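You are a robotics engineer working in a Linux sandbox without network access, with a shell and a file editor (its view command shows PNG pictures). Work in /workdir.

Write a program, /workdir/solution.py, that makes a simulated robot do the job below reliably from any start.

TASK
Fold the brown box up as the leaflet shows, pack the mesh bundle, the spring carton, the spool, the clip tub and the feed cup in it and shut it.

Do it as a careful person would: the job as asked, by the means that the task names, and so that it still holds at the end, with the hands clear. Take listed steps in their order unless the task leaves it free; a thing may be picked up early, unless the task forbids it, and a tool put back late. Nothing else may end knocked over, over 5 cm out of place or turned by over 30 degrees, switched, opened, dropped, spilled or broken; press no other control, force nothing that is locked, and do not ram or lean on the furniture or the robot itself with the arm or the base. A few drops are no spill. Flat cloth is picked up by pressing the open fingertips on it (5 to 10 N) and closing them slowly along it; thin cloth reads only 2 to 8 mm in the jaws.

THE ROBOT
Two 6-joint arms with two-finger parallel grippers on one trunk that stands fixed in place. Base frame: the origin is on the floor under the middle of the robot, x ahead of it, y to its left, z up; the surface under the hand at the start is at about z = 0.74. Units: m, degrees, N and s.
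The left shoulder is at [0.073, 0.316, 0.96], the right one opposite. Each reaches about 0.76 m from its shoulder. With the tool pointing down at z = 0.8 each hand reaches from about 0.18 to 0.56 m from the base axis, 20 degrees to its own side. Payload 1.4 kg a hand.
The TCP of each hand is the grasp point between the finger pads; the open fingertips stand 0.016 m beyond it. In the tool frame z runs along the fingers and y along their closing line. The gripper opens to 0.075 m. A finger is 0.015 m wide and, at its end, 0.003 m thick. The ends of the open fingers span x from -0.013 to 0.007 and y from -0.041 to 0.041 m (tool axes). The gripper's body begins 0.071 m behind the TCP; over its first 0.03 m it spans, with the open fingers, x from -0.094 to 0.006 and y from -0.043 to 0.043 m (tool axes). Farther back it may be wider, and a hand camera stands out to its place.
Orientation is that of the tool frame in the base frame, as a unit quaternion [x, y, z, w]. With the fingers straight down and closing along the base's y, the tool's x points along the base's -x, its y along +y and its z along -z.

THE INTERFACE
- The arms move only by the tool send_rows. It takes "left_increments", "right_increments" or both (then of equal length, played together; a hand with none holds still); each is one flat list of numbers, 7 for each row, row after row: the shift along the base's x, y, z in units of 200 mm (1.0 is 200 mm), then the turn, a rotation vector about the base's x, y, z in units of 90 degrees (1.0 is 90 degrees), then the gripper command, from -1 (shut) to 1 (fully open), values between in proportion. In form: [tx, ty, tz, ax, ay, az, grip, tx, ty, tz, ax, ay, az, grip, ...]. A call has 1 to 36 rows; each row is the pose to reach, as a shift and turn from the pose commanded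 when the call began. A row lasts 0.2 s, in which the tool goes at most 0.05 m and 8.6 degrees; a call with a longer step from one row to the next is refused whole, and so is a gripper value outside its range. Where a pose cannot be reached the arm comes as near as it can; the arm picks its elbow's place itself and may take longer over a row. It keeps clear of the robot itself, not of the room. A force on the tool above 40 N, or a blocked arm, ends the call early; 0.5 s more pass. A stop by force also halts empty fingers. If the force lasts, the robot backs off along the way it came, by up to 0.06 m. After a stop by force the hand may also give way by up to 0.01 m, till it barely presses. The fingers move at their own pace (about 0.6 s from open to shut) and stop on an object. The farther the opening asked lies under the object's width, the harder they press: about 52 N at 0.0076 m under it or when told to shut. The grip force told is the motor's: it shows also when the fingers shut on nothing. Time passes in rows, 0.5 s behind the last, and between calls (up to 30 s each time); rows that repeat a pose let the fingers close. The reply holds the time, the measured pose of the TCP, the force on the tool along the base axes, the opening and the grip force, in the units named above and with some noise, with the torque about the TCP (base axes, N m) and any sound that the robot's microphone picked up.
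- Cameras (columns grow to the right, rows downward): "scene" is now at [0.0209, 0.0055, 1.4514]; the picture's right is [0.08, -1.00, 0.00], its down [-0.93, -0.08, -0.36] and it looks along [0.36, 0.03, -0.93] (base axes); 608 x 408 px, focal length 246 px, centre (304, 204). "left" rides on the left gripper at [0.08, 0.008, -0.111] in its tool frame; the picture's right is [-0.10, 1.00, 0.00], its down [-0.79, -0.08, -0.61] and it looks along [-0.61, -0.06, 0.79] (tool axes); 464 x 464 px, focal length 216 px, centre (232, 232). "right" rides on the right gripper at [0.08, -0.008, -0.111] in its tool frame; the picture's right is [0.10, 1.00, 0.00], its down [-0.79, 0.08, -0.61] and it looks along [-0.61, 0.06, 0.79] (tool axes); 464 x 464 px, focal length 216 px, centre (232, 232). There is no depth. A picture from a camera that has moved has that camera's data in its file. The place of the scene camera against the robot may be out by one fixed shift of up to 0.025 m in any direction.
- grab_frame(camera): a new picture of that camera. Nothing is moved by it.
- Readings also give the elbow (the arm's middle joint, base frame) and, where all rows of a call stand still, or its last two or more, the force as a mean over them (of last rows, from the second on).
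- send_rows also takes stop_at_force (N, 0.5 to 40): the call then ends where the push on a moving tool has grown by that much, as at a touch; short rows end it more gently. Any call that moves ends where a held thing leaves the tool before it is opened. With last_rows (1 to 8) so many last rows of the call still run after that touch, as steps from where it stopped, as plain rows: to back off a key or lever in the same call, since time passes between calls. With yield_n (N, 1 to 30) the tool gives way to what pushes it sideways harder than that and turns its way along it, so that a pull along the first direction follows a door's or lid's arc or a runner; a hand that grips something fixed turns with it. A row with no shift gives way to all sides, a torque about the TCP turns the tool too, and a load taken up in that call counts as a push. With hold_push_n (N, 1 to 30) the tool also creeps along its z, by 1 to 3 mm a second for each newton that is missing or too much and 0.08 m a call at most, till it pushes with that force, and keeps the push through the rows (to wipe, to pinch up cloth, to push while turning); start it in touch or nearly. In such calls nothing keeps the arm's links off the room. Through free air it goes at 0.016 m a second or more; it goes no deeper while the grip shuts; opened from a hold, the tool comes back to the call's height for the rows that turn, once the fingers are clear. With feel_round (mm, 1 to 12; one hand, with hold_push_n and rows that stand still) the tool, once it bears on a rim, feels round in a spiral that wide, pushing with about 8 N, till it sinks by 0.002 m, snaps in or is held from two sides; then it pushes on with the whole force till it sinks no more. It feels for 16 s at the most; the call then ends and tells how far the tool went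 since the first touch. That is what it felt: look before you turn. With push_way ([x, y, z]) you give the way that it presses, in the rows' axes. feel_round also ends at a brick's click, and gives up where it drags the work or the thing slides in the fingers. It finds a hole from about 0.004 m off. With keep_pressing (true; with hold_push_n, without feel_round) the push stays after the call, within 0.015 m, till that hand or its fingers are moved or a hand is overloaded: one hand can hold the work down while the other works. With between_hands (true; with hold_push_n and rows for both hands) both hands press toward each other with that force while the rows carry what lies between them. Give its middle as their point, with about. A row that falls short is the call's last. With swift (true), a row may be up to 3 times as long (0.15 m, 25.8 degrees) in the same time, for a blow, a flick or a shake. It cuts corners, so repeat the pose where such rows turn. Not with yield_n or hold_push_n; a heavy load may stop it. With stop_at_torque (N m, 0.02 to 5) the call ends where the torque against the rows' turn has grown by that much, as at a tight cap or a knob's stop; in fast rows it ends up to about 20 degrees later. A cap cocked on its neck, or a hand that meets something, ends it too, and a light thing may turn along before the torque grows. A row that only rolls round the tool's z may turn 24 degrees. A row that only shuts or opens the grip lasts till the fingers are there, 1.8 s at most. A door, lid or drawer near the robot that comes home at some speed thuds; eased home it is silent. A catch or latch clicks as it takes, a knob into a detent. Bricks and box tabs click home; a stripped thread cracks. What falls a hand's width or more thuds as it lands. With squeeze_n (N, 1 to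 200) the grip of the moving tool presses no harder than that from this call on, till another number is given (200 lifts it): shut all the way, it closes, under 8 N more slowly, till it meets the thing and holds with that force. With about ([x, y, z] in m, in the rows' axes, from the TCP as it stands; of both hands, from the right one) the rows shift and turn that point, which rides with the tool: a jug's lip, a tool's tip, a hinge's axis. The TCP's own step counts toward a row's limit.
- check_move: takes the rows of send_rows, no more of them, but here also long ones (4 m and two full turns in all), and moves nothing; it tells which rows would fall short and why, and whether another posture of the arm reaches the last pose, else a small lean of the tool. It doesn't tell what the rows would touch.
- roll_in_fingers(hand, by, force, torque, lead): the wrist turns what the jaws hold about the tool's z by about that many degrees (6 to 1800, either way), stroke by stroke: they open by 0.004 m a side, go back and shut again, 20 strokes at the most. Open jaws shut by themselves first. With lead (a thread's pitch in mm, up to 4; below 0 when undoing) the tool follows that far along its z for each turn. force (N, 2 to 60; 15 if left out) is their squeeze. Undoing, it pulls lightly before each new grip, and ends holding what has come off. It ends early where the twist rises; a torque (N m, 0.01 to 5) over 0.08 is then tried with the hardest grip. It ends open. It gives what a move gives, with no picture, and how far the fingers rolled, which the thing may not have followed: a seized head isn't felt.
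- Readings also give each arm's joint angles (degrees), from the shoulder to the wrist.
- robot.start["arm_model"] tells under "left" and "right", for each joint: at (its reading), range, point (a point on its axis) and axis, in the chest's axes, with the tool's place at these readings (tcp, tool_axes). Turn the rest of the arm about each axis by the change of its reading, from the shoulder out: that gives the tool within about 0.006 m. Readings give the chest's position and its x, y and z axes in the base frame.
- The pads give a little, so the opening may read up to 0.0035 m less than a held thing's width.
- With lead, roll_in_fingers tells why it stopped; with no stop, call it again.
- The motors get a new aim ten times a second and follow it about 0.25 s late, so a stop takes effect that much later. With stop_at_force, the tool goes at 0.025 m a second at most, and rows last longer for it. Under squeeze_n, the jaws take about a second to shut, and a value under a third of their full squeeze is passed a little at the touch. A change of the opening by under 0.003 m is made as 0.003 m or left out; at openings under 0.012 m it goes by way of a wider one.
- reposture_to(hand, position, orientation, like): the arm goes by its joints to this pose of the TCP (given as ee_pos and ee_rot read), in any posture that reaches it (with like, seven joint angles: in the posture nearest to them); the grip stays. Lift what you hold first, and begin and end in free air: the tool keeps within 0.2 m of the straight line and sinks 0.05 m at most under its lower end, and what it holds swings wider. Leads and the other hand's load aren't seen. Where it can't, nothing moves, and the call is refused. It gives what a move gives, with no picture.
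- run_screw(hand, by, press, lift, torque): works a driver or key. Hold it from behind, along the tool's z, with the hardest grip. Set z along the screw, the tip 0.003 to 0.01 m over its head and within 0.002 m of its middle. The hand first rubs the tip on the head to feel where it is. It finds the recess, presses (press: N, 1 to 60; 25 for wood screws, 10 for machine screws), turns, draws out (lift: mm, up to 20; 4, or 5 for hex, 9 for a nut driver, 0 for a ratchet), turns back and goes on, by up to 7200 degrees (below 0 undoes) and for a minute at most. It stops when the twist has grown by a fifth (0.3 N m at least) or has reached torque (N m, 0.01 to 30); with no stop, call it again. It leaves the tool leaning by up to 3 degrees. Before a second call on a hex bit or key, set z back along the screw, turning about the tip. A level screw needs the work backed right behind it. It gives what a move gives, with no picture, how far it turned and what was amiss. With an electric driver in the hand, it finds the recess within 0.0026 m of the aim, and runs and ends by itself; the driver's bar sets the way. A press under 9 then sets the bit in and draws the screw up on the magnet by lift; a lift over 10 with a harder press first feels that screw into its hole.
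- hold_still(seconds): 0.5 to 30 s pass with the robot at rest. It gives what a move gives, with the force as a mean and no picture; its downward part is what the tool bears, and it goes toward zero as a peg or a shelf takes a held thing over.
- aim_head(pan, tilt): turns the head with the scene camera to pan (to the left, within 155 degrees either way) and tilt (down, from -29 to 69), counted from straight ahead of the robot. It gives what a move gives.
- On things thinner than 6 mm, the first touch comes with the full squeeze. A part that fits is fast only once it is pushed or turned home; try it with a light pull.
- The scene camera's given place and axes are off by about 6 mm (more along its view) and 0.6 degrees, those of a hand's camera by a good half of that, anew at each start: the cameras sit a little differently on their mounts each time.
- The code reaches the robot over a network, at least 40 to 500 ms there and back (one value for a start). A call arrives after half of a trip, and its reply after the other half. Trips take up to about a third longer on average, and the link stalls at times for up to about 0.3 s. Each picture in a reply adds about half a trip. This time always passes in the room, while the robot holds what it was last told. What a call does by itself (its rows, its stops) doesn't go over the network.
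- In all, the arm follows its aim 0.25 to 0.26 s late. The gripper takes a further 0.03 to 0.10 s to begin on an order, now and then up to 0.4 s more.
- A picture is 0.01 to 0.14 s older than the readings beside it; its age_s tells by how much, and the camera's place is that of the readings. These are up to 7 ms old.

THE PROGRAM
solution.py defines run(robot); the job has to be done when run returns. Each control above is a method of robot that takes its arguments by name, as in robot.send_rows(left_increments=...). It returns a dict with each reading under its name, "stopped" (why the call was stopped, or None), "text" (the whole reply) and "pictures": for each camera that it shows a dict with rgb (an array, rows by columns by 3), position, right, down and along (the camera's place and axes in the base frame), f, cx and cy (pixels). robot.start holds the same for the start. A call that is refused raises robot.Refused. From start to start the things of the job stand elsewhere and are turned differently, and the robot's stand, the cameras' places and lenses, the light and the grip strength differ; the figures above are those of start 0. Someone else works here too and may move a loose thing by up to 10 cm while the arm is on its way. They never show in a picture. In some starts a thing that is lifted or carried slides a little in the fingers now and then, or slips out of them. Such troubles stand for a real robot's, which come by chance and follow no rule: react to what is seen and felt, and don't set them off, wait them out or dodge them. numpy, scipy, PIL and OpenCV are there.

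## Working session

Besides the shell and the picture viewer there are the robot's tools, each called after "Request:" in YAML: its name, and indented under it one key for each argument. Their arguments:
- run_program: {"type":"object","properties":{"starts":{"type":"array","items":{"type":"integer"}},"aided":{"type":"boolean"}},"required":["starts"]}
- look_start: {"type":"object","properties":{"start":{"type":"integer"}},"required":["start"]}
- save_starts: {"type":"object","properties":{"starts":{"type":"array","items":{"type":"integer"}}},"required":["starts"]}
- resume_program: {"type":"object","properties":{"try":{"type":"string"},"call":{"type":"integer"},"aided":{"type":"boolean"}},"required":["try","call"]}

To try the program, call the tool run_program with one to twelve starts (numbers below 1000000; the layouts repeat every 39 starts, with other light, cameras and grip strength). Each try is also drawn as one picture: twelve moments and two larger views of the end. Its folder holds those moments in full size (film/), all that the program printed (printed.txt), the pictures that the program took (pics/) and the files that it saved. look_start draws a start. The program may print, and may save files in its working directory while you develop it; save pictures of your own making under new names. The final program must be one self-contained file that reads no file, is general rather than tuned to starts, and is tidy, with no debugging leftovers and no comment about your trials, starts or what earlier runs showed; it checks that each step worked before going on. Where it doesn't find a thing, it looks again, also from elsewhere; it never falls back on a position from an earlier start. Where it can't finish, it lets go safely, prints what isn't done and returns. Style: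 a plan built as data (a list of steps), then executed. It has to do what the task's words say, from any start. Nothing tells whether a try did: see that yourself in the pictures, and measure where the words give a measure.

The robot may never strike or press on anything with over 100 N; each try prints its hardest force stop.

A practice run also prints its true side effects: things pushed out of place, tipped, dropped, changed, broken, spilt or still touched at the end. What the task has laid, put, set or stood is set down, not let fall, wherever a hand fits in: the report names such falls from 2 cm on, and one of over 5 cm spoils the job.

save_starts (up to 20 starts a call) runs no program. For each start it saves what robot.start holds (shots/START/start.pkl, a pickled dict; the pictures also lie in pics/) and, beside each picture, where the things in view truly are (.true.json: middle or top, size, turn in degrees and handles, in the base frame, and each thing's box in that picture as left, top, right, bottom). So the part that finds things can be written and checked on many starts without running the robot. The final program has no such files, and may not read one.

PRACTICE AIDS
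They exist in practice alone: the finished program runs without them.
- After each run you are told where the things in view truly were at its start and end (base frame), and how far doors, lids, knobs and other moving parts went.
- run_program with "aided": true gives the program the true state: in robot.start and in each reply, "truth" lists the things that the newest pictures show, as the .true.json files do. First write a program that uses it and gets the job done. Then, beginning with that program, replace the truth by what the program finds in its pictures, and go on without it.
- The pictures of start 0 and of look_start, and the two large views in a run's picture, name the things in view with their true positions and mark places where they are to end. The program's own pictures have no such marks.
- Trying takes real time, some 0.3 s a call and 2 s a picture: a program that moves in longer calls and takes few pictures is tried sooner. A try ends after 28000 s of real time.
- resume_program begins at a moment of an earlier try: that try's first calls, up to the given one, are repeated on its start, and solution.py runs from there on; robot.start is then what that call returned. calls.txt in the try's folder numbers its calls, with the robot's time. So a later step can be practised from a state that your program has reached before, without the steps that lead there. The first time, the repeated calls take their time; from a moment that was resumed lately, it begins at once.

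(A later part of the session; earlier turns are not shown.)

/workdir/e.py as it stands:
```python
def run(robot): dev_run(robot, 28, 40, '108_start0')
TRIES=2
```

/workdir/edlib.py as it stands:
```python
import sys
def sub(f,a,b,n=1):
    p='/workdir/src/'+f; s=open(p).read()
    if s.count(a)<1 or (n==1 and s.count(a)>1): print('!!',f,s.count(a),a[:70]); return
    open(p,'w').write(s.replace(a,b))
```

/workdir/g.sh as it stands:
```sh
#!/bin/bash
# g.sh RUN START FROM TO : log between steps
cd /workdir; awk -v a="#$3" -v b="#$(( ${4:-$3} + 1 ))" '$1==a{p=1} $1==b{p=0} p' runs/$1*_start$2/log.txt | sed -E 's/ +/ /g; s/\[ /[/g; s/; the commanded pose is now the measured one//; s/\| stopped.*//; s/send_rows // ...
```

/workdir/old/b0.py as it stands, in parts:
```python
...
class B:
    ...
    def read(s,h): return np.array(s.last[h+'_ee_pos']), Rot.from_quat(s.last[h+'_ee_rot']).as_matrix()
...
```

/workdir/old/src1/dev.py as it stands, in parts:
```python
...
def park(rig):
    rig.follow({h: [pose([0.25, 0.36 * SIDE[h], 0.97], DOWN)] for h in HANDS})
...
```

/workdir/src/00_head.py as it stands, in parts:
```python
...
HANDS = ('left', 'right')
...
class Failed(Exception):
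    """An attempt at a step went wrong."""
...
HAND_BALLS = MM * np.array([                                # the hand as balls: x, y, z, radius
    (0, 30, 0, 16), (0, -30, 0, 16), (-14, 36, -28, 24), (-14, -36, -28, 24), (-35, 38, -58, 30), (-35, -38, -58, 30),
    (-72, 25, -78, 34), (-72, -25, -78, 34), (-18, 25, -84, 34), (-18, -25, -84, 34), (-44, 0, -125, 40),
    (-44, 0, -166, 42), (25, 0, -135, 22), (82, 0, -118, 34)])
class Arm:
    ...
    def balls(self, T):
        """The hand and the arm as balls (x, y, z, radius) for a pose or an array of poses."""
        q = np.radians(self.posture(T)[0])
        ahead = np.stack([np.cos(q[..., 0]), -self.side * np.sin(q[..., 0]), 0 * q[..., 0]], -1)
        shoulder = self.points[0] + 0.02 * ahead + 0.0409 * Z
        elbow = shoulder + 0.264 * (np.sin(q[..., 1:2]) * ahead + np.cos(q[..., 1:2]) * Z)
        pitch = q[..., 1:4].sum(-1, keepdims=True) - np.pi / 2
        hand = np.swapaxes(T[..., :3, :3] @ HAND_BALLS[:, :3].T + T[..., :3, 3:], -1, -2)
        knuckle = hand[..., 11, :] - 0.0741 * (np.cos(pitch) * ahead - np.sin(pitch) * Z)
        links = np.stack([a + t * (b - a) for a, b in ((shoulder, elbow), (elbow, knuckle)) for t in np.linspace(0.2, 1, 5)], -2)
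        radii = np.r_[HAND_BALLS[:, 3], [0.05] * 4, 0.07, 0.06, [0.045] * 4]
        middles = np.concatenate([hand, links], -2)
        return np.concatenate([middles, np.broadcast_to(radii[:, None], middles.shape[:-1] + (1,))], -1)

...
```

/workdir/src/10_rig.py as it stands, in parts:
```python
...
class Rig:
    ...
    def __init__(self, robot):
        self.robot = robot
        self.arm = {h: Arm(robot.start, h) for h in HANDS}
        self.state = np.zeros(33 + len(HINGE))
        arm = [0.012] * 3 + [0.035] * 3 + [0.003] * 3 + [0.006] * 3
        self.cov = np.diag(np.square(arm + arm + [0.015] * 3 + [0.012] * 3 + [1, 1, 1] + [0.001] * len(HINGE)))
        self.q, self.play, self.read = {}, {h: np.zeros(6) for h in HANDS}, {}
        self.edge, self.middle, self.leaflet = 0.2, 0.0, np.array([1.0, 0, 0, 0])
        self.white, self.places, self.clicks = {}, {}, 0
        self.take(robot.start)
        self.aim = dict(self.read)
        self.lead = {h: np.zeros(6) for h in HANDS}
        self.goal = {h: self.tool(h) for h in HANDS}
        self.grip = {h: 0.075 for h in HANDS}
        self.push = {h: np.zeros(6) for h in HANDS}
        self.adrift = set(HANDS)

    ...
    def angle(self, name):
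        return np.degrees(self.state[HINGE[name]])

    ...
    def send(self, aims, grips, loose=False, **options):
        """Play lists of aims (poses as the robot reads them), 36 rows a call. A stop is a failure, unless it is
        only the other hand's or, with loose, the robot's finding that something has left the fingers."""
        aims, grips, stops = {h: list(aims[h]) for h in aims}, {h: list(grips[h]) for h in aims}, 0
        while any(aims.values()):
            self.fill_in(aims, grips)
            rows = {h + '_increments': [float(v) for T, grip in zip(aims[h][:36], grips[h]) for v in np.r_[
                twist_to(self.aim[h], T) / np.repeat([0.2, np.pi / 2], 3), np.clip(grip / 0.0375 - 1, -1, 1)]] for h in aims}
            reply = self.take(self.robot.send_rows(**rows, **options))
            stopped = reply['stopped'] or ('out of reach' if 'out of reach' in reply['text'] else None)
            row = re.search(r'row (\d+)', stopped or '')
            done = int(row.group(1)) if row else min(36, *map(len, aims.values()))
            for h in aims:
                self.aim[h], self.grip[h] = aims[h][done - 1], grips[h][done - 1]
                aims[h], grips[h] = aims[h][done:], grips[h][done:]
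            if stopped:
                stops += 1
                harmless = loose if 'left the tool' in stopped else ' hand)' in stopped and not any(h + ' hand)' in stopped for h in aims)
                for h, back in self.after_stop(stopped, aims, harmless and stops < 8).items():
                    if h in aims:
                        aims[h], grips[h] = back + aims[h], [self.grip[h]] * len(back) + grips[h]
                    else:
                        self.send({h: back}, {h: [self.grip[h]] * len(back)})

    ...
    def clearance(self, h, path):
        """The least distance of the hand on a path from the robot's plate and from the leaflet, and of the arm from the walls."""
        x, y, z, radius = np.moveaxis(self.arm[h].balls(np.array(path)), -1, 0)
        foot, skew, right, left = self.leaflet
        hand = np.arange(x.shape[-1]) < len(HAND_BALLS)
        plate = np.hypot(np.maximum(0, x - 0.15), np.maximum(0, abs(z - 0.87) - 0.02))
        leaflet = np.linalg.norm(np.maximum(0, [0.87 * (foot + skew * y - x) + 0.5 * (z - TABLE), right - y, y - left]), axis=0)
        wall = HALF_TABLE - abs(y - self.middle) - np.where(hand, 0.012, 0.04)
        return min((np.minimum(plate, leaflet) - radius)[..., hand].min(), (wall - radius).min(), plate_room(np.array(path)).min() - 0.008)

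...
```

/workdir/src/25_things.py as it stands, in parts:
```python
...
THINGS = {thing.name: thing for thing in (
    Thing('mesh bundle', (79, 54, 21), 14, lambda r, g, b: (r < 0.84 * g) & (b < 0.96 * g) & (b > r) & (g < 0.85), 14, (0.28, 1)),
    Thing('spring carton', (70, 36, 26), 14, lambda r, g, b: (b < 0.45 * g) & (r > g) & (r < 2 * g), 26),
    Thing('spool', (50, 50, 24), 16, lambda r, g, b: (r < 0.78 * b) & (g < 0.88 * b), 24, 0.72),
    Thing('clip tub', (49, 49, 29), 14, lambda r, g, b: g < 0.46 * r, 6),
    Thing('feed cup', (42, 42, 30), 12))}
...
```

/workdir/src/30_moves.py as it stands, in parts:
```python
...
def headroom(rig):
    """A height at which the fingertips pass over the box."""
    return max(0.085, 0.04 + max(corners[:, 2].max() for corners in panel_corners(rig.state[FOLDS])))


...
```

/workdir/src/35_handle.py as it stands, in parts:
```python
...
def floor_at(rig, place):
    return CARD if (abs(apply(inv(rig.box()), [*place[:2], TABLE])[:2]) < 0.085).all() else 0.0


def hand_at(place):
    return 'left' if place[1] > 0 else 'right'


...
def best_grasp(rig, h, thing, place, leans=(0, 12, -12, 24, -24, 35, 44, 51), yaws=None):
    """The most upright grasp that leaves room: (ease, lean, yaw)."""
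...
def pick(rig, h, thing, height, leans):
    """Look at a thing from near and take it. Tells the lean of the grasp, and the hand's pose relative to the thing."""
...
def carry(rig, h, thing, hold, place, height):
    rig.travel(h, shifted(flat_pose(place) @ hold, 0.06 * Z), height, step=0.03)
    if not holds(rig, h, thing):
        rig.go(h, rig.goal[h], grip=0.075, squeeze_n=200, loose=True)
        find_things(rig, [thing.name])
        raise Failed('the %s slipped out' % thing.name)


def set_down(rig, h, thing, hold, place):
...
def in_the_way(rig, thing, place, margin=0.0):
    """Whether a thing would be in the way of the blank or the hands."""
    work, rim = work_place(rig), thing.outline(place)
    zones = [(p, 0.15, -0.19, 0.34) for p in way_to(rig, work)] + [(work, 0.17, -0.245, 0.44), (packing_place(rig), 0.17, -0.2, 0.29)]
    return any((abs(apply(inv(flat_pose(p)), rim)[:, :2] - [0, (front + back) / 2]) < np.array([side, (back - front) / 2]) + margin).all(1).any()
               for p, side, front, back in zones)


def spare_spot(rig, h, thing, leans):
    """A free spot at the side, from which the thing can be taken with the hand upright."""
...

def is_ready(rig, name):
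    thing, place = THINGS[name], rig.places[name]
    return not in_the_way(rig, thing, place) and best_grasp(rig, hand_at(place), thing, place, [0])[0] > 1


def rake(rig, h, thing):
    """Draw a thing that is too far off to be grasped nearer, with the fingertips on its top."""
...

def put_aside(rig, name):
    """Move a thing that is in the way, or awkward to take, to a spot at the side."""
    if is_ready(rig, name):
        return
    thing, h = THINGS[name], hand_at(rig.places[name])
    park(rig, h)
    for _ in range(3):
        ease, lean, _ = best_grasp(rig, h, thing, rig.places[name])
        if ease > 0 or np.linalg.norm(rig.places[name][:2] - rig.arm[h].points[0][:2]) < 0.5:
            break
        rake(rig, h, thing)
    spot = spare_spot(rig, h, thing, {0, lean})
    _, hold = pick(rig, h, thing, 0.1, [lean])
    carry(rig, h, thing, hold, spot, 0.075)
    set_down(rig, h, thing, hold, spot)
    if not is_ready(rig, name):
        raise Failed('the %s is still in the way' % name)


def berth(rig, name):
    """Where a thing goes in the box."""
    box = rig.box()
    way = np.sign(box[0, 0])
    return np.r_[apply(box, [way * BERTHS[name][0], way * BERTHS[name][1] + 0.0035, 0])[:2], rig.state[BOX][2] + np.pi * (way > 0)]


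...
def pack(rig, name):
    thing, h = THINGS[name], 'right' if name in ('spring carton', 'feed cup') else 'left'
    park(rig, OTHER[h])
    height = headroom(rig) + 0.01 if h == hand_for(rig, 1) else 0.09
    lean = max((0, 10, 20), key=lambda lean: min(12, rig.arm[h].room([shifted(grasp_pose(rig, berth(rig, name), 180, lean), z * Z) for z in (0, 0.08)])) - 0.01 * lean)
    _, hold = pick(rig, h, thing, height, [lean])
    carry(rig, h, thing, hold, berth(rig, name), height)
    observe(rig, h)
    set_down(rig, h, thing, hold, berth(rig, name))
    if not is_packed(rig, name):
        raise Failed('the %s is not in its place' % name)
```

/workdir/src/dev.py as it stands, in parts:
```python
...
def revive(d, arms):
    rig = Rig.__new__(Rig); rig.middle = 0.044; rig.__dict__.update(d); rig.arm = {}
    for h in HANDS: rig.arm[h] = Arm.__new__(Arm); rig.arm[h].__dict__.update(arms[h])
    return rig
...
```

View /workdir/pics/m.png

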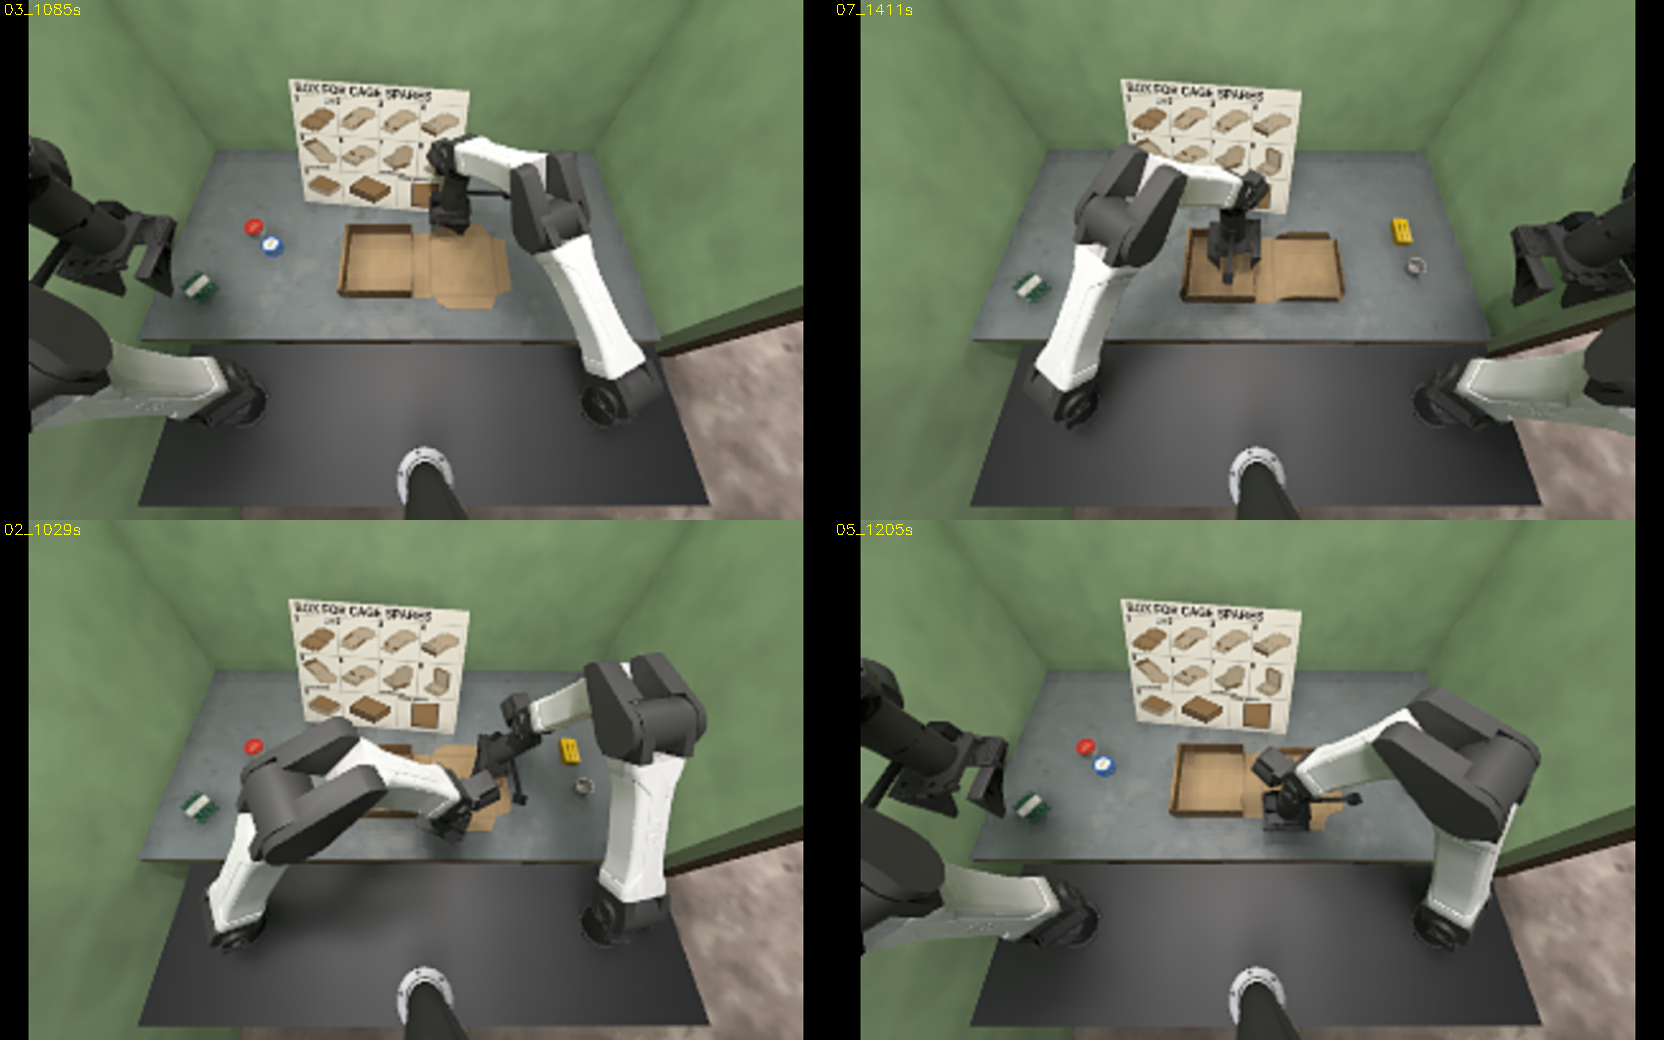

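```bash
cd /workdir && python3 - <<'E'
exec(open('/workdir/edlib.py').read())
sub('00_head.py', '''        links = np.stack([a + t * (b - a) for a, b in ((shoulder, elbow), (elbow, knuckle)) for t in np.linspace(0.2, 1, 5)], -2)
        radii = np.r_[HAND_BALLS[:, 3], [0.05] * 4, 0.07, 0.06, [0.045] * 4]''', '''        motor = hand[..., 11, :] + 0.065 * (np.sin(pitch) * ahead + np.cos(pitch) * Z)
        links = np.stack([motor] + [a + t * (b - a) for a, b in ((shoulder, elbow), (elbow, knuckle)) for t in np.linspace(0.2, 1, 5)], -2)
        radii = np.r_[HAND_BALLS[:, 3], 0.043, [0.05] * 4, 0.07, 0.06, [0.045] * 4]''')
sub('10_rig.py', "hand = np.arange(x.shape[-1]) < len(HAND_BALLS)", "hand = np.arange(x.shape[-1]) <= len(HAND_BALLS)")
sub('10_rig.py', "abs(y - self.middle) - np.where(hand, 0.012, 0.04)", "abs(y - self.middle) - self.caution")
sub('10_rig.py', "        self.white, self.places, self.clicks = {}, {}, 0", "        self.white, self.places, self.clicks, self.caution = {}, {}, 0, 0.015")
sub('10_rig.py', '''            stopped = reply['stopped'] or ('out of reach' if 'out of reach' in reply['text'] else None)
''', '''            stopped = reply['stopped'] or next((words for words in ('out of reach', 'leant on something') if words in reply['text']), None)
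            self.caution += 0.012 * ('leant on something' in reply['text'])
''')
sub('dev.py', "rig.middle = 0.044;", "rig.middle = 0.044; rig.caution = 0.015;")
s=open('src/35_handle.py').read()
i=s.index('def put_aside'); j=s.index('def berth(')
s=s[:i]+'''def put_aside(rig, name, leans=(0,)):
    """Move a thing that is in the way, or awkward to take at these leans, to a spot at the side."""
    if is_ready(rig, name, leans):
        return
    thing, h = THINGS[name], hand_at(rig.places[name])
    park(rig, *HANDS)
    for _ in range(3):
        ease, lean, _ = best_grasp(rig, h, thing, rig.places[name])
        if ease > 0 or np.linalg.norm(rig.places[name][:2] - rig.arm[h].points[0][:2]) < 0.5:
            break
        rake(rig, h, thing)
    spot = spare_spot(rig, h, thing, {0, lean, *leans})
    _, hold = pick(rig, h, thing, headroom(rig), [lean])
    carry(rig, h, thing, hold, spot, headroom(rig))
    set_down(rig, h, thing, hold, spot)
    if not is_ready(rig, name, leans):
        raise Failed('the %s is still in the way' % name)


'''+s[j:]
open('src/35_handle.py','w').write(s)
sub('35_handle.py', '''def is_ready(rig, name):
    thing, place = THINGS[name], rig.places[name]
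    return not in_the_way(rig, thing, place) and best_grasp(rig, hand_at(place), thing, place, [0])[0] > 1''', '''def is_ready(rig, name, leans):
    thing, place = THINGS[name], rig.places[name]
    return (best_grasp(rig, hand_at(place), thing, place, leans)[0] > 1
            and (rig.angle('back wall') > 15 or not in_the_way(rig, thing, place)))''')
sub('35_handle.py', '''    _, hold = pick(rig, h, thing, height, [lean])
    carry(rig, h, thing, hold, berth''', '''    if not floor_at(rig, rig.places[name]):
        put_aside(rig, name, [lean])
    _, hold = pick(rig, h, thing, height, [lean])
    carry(rig, h, thing, hold, berth''')
E
./mk.sh e.py
```

```text
(no output)
```

Request:
resume_program:
  try: "108_start0"
  call: 705
  aided: true

```text
start 0: the program ran to its end; ended at 1877 s after 163 calls; force stops 0; side effects: none; picture: runs/110_start0/film.png
truly, at the start (base frame, m): brown box middle [0.38, 0.136, 0.741], turned -176.0 degrees; mesh bundle middle [0.323, 0.534, 0.75], turned 56.0 degrees; brown box inside top [0.38, 0.134, 0.743], turned -176.0 degrees; spring carton middle [0.298, -0.258, 0.753], turned 9.0 degrees; spool middle [0.361, 0.371, 0.752], turned 5.0 degrees; clip tub middle [0.489, 0.439, 0.754], turned 139.0 degrees; feed cup middle [0.405, -0.374, 0.755], turned 1.0 degrees; brown box right back ear middle [0.275, 0.021, 0.741], turned to 0.0 degrees (shut 90.0, open 0.0); brown box right lid wing middle [0.291, -0.085, 0.741], turned to 0.0 degrees (shut 90.0, open 0.0); brown box back wall middle [0.387, 0.028, 0.741], turned to -0.0 degrees (shut 90.0, open 0.0); brown box lid middle [0.394, -0.075, 0.741], turned to 0.0 degrees (shut 90.0, open 0.0); brown box right side middle [0.267,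 0.128, 0.741], turned to 0.0 degrees (shut 90.0, open 0.0); brown box lid flap middle [0.401, -0.173, 0.741], turned to 0.0 degrees (shut 90.0, open 0.0); brown box left lid wing middle [0.498, -0.071, 0.741], turned to 0.0 degrees (shut 90.0, open 0.0); brown box left back ear middle [0.5, 0.036, 0.741], turned to 0.0 degrees (shut 90.0, open 0.0); brown box right front ear middle [0.26, 0.238, 0.741], turned to -0.0 degrees (shut 90.0, open 0.0)
truly, at the end (base frame, m): brown box middle [0.329, 0.003, 0.741], turned 179.0 degrees; mesh bundle middle [0.292, -0.033, 0.753], turned -1.0 degrees; brown box inside top [0.329, 0.001, 0.743], turned 179.0 degrees; spring carton middle [0.37, -0.036, 0.756], turned 0.0 degrees; spool middle [0.276, 0.039, 0.755], turned -26.0 degrees; clip tub middle [0.381, 0.035, 0.757], turned 124.0 degrees; feed cup middle [0.328, 0.036, 0.758], turned 29.0 degrees; brown box lid flap middle [0.328, -0.051, 0.942], turned to 41.1 degrees (shut 90.0, open 0.0); brown box lid middle [0.328, -0.088, 0.854], turned to 52.9 degrees (shut 90.0, open 0.0); brown box right lid wing middle [0.24, -0.07, 0.853], turned to 87.4 degrees (shut 90.0, open 0.0); brown box wall top middle [0.33, 0.086, 0.785], turned to 77.6 degrees (shut 90.0, open 0.0); brown box left lid wing middle [0.416, -0.072, 0.853], turned to 87.8 degrees (shut 90.0, open 0.0); brown box right back ear middle [0.261, -0.08, 0.763], turned to 88.1 degrees (shut 90.0, open 0.0); brown box front wall middle [0.33, 0.09, 0.763], turned to 89.5 degrees (shut 90.0, open 0.0); brown box back wall middle [0.328, -0.097, 0.759], turned to 52.7 degrees (shut 90.0, open 0.0); brown box inner wall middle [0.33, 0.083, 0.765], turned to 101.2 degrees (shut 90.0, open 0.0)
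truly, parts that move: brown box right back ear turns from 90 (shut) to 0 (open) degrees: 0 at the start, 0 to 93.6 on the way, 88.1 at the end; brown box right lid wing turns from 90 (shut) to 0 (open) degrees: 0 at the start, 0 to 88.5 on the way, 87.4 at the end; brown box back wall turns from 90 (shut) to 0 (open) degrees: -0 at the start, -0 to 52.7 on the way, 52.7 at the end; brown box lid turns from 90 (shut) to 0 (open) degrees: 0 at the start, -0.1 to 88 on the way, 52.9 at the end; brown box right side turns from 90 (shut) to 0 (open) degrees: 0 at the start, 0 to 89.6 on the way, 89.5 at the end; brown box lid flap turns from 90 (shut) to 0 (open) degrees: 0 at the start, 0 to 84.4 on the way, 41.1 at the end; brown box left lid wing turns from 90 (shut) to 0 (open) degrees: 0 at the start, 0 to 88.3 on the way, 87.8 at the end; brown box left back ear turns from 90 (shut) to 0 (open) degrees: 0 at the start, 0 to 93 on the way, 88 at the end
```

```bash
cd /workdir && ./g.sh 110 0 28 40
```

```text
#28 pack the mesh bundle @705 t0
 710 l mesh b q1.26 [310 537] e[-13 3] 1
 722 l mesh b q1.26 [336 406] e[-9 4] 1
 724 l mesh b q1.26 [337 406] e[-8 4] 1
 731 l 239 0.87 (337 6 180) e[9 3 1.1] RFE=86/90
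 740 l mesh b q1.22 [300 -34] e[9 -1] 1
#29 pack the clip tub @740 t1618
 742 l clip t q1.20 [480 446] e[-9 7]
 746 l 103 0.88 (336 6 180) e[7 3 0.9] RFE=85/90
 754 l clip t q1.24 [387 38] e[6 3]
#30 pack the feed cup @754 t1651
 757 r feed c q2.02 [385 -397] e[10 4]
 761 r 149 0.87 (334 8 180) e[5 5 1.0] RFE=83/90
 770 r feed c q1.67 [332 41] e[4 6]
#31 pack the spool @770 t1690
 773 l spool q1.24 [430 390] e[-7 6]
 777 l 164 0.94 (336 6 180) e[7 3 0.8] FW=94/90 WT=73/78
 786 l spool q1.22 [282 38] e[7 -1]
#32 shut the lid @786 t1728
 789 l 219 0.87 (334 5 180) e[6 2 1.2] WT=74/78 LBE=98/93
 827 s 449 0.89 (335 6 181) e[6 3 1.7] BW=54/53 L=48/52 FL=85/45 RFE=86/90 RBE=92/90
 PRINT shut the lid: the lid is not down
 828 s 374 0.84 (335 6 181) e[6 3 1.7] FL=57/45 RFE=86/90
 830 l 213 0.84 (334 5 180) e[5 3 1.0] IW=106/101 RFE=85/90 LS=93/89
 868 s 417 0.91 (335 6 180) e[6 3 1.3] WT=74/78 BW=52/53 L=53/53 FL=46/41 RFE=85/90 RBE=93/88 RLW=92/87
 PRINT shut the lid: the lid is not down
 PRINT Not done: shut the lid
#end @868 t1877 pics 20
```

```bash
cd /workdir; wc -l src/*.py; cat src/60_lid.py; cat exp_shut.py
```

```text
   212 src/00_head.py
    66 src/05_box.py
   261 src/10_rig.py
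   236 src/20_see.py
   102 src/25_things.py
   194 src/30_moves.py
   235 src/35_handle.py
   166 src/40_fold.py
    36 src/45_ears.py
   167 src/50_front.py
    92 src/60_lid.py
    59 src/70_plan.py
   105 src/dev.py
  1931 total


class Lid(End):
    def __init__(self, rig):
        super().__init__(rig, 1, ('back wall', 'lid', 'lid flap'))

    def lift(self):
        """Pinch the flap and lift the lid by it, far enough to start the back wall's crease."""
        rig, h = self.rig, self.hand

        def at(rise):
            lid = min(0.4 * rise, 11)
            return self.tool(apply(self.frames(rise - lid, lid, rig.angle('lid flap'))[2], [0, 0.305, CARD / 2]),
                             rise + rig.angle('lid flap') - 90 - min(3, 0.1 * rise))
        self.pinch(lambda: at(rig.angle('back wall') + rig.angle('lid')), 0.03)
        path = [at(rise) for rise in np.linspace(rig.angle('back wall') + rig.angle('lid'), 44, 9)]
        path = [T for T in path if rig.arm[h].room([T]) > 0]
        rig.go(h, *path[1:], push=[1.5 * -T[:3, 2] for T in path[1:]], step=0.015, rest=2, loose=True)
        rig.go(h, *path[-2:2:-1], step=0.015, rest=0, loose=True)
        rig.go(h, path[3], grip=0.03, rest=3, loose=True)
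        withdraw(rig, h, 0.05)

    def behind(self, wall, lid, along, lean):
        """The shut fingers on the lid's outer face, so far from its crease."""
        return self.tool(apply(self.frames(wall, lid, 90)[1], [0, 0.1297 + along, -0.003]), lean)

    def push_up(self):
        """Get under the lid's end. Tells the way on from there till the back wall stands."""
        rig, first = self.rig, self.rig.angle('back wall') - 4
        path = [self.behind(wall, np.interp(wall, [first, 90], [rig.angle('lid'), 4]), 0.14, np.interp(wall, [10, 28], [-60, -50]))
                for wall in np.linspace(max(2, first), 90, 10)]
        rig.travel(self.hand, shifted(path[0], 0.038 * self.out), headroom(rig), 0.0)
        rig.go(self.hand, path[0], step=0.012)
        return path[1:]

    def stand(self):
        path = self.push_up() + [self.behind(90, 10, 0.14, -48)]
        self.rig.go(self.hand, *path, step=0.02, rest=2)
        self.rig.go(self.hand, *path[-2:0:-1], shifted(path[1], 0.05 * self.out), step=0.02)

    def shut(self):
        """Pin the front wall, bring the lid over, tuck its flap in and press it home."""
        rig, h, other = self.rig, self.hand, OTHER[self.hand]

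        def finger(y, z):
            return tool_at(apply(rig.box(), [0, y, z]), leaning(rig, -1, 38))
        rig.travel(other, finger(-0.083, 0.075), 0.1, 0.0)
        observe(rig, other)
        rig.go(other, finger(-0.0825, 0.054), step=0.012)
        rig.settle(other)
        rig.go(other, *[finger(-0.0825, 0.046)] * 2, push=[np.zeros(3), -16 * Z], step=0.004)
        if apply(rig.tool(other), TIP)[2] < TABLE + 0.034:
            raise Failed('the finger missed the front wall')
        path = self.push_up() + [self.behind(90, lid, np.interp(lid, [0, 45, 76], [0.14, 0.135, 0.115]), np.interp(lid, [0, 76], [-50, -40]))
                                 for lid in np.linspace(10, 70, 10)]
        rig.force_along(h, path, 0.0, TIP, most=4)
        rig.go(other, rig.goal[other], finger(-0.09, 0.058), step=0.01)
        rig.go(h, self.behind(90, 78, 0.115, -40), push=-3 * Z, step=0.005)
        rig.go(other, finger(-0.068, 0.056), step=0.004)
        rig.go(h, self.behind(90, 83, 0.115, -40), push=-4 * Z, step=0.005)
        rig.go(other, finger(-0.11, 0.07), step=0.01)
        for force in (4, 10):
            rig.go(h, self.behind(90, 90, 0.115, -40), push=-force * Z, step=0.005)
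        sunk = apply(rig.tool(h), TIP)[2] < TABLE + 0.051
        rig.go(h, rig.goal[h], shifted(rig.goal[h], 0.02 * Z), step=0.006)
        rig.go(h, *(path[-6::-3] if not sunk else [shifted(rig.goal[h], 0.06 * Z)]))
        rig.expect({'back wall': 90, 'lid': 91} if sunk else {'back wall': 45, 'lid': 40})


def raise_back(rig):
    """Crease the back wall and leave it and the lid half raised."""
    lid = Lid(rig)
    hold_base(rig, -0.03, 25, 18)
    for act in (Lid.lift, Lid.lift, Lid.stand):
        if rig.angle('back wall') + 0.8 * rig.angle('lid') < (25 if act is Lid.stand else 4):
            act(lid)
            rig.expect({'back wall': 38 if act is Lid.stand else 10})
            park(rig, lid.hand)
            rig.doubt([HINGE['lid']], 0.1)
            observe(rig, 'scene', ('back wall', 0, 60))
    withdraw(rig, OTHER[lid.hand])
    if rig.angle('back wall') < 25:
        raise Failed('the back wall stays down')


def shut_lid(rig):
    park(rig, *HANDS)
    Lid(rig).shut()
    park(rig, *HANDS)
    observe(rig, 'scene', ('back wall', 20, 92), ('lid', 0, 95))
    if min(rig.angle('back wall'), rig.angle('lid')) < 86:
        raise Failed('the lid is not down')
def run(robot):
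    global TRACE, CHUNK
    rig = load(robot,'089*/cp_stood.pkl'); aided_observe(rig); hush(rig); CHUNK = 18
    h, o = 'right', 'left'
    withdraw(rig, o)
    L = Lid(rig); B = rig.box()
    stop = lambda y, z, lean=38: tool_at(apply(B, [0, y, z]), leaning(rig, -1, lean))
    rig.travel(o, stop(-0.084, 0.056), 0.1, 0.0); rig.settle(o); rig.go(o, *[stop(-0.084, 0.046)] * 2, push=[np.zeros(3), -16 * Z], step=0.004); trace(rig, o, 'stop')
    way = [(w, 0, 0.138, np.interp(w, [40, 90], [-62, -50])) for w in np.linspace(28, 90, 10)]
    way += [(90, l, np.interp(l, [0, 45, 76], [0.138, 0.135, 0.115]), np.interp(l, [0, 76], [-50, -40])) for l in np.linspace(0, 70, 11)[1:]]
    path = [L.behind(*w) for w in way]
    log('room', rig.arm[h].room(path), rig.gap(h, path))
    rig.travel(h, shifted(path[0], 0.03 * L.out), 0.1, 0.0)
    for k in range(0, len(path), 4):
        rig.force_along(h, path[k:k + 4], 0.0, TIP, most=4); rig.look('scene'); trace(rig, h, np.round(way[k + 3][:2]))
    save(rig, 'ajar')
    rig.look(o)
    rig.go(o, rig.goal[o], stop(-0.088, 0.058), step=0.01); rig.look(o); trace(rig, o, 'flap')
    rig.go(h, L.behind(90, 78, 0.115, -40), push=-3 * Z, step=0.005); rig.look('scene'); trace(rig, h, 'pre')
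    rig.go(o, stop(-0.068, 0.056), step=0.004); rig.look(o); rig.look('scene'); trace(rig, o, 'pushed')
    save(rig, 'tucked')
    rig.go(h, L.behind(90, 83, 0.115, -40), push=-4 * Z, step=0.005); rig.look('scene'); trace(rig, h, 'in')
    rig.go(o, stop(-0.11, 0.07), step=0.01)
    for f in (4, 10, 18):
        rig.go(h, L.behind(90, 90, 0.115, -40), push=-f * Z, step=0.005); rig.look('scene'); trace(rig, h, f'down {f}')
    rig.look(o)
    save(rig, 'down')
    rig.go(h, rig.goal[h], shifted(rig.goal[h], 0.05 * Z), step=0.006); rig.look('scene'); rig.look(o); trace(rig, h, 'off')
```

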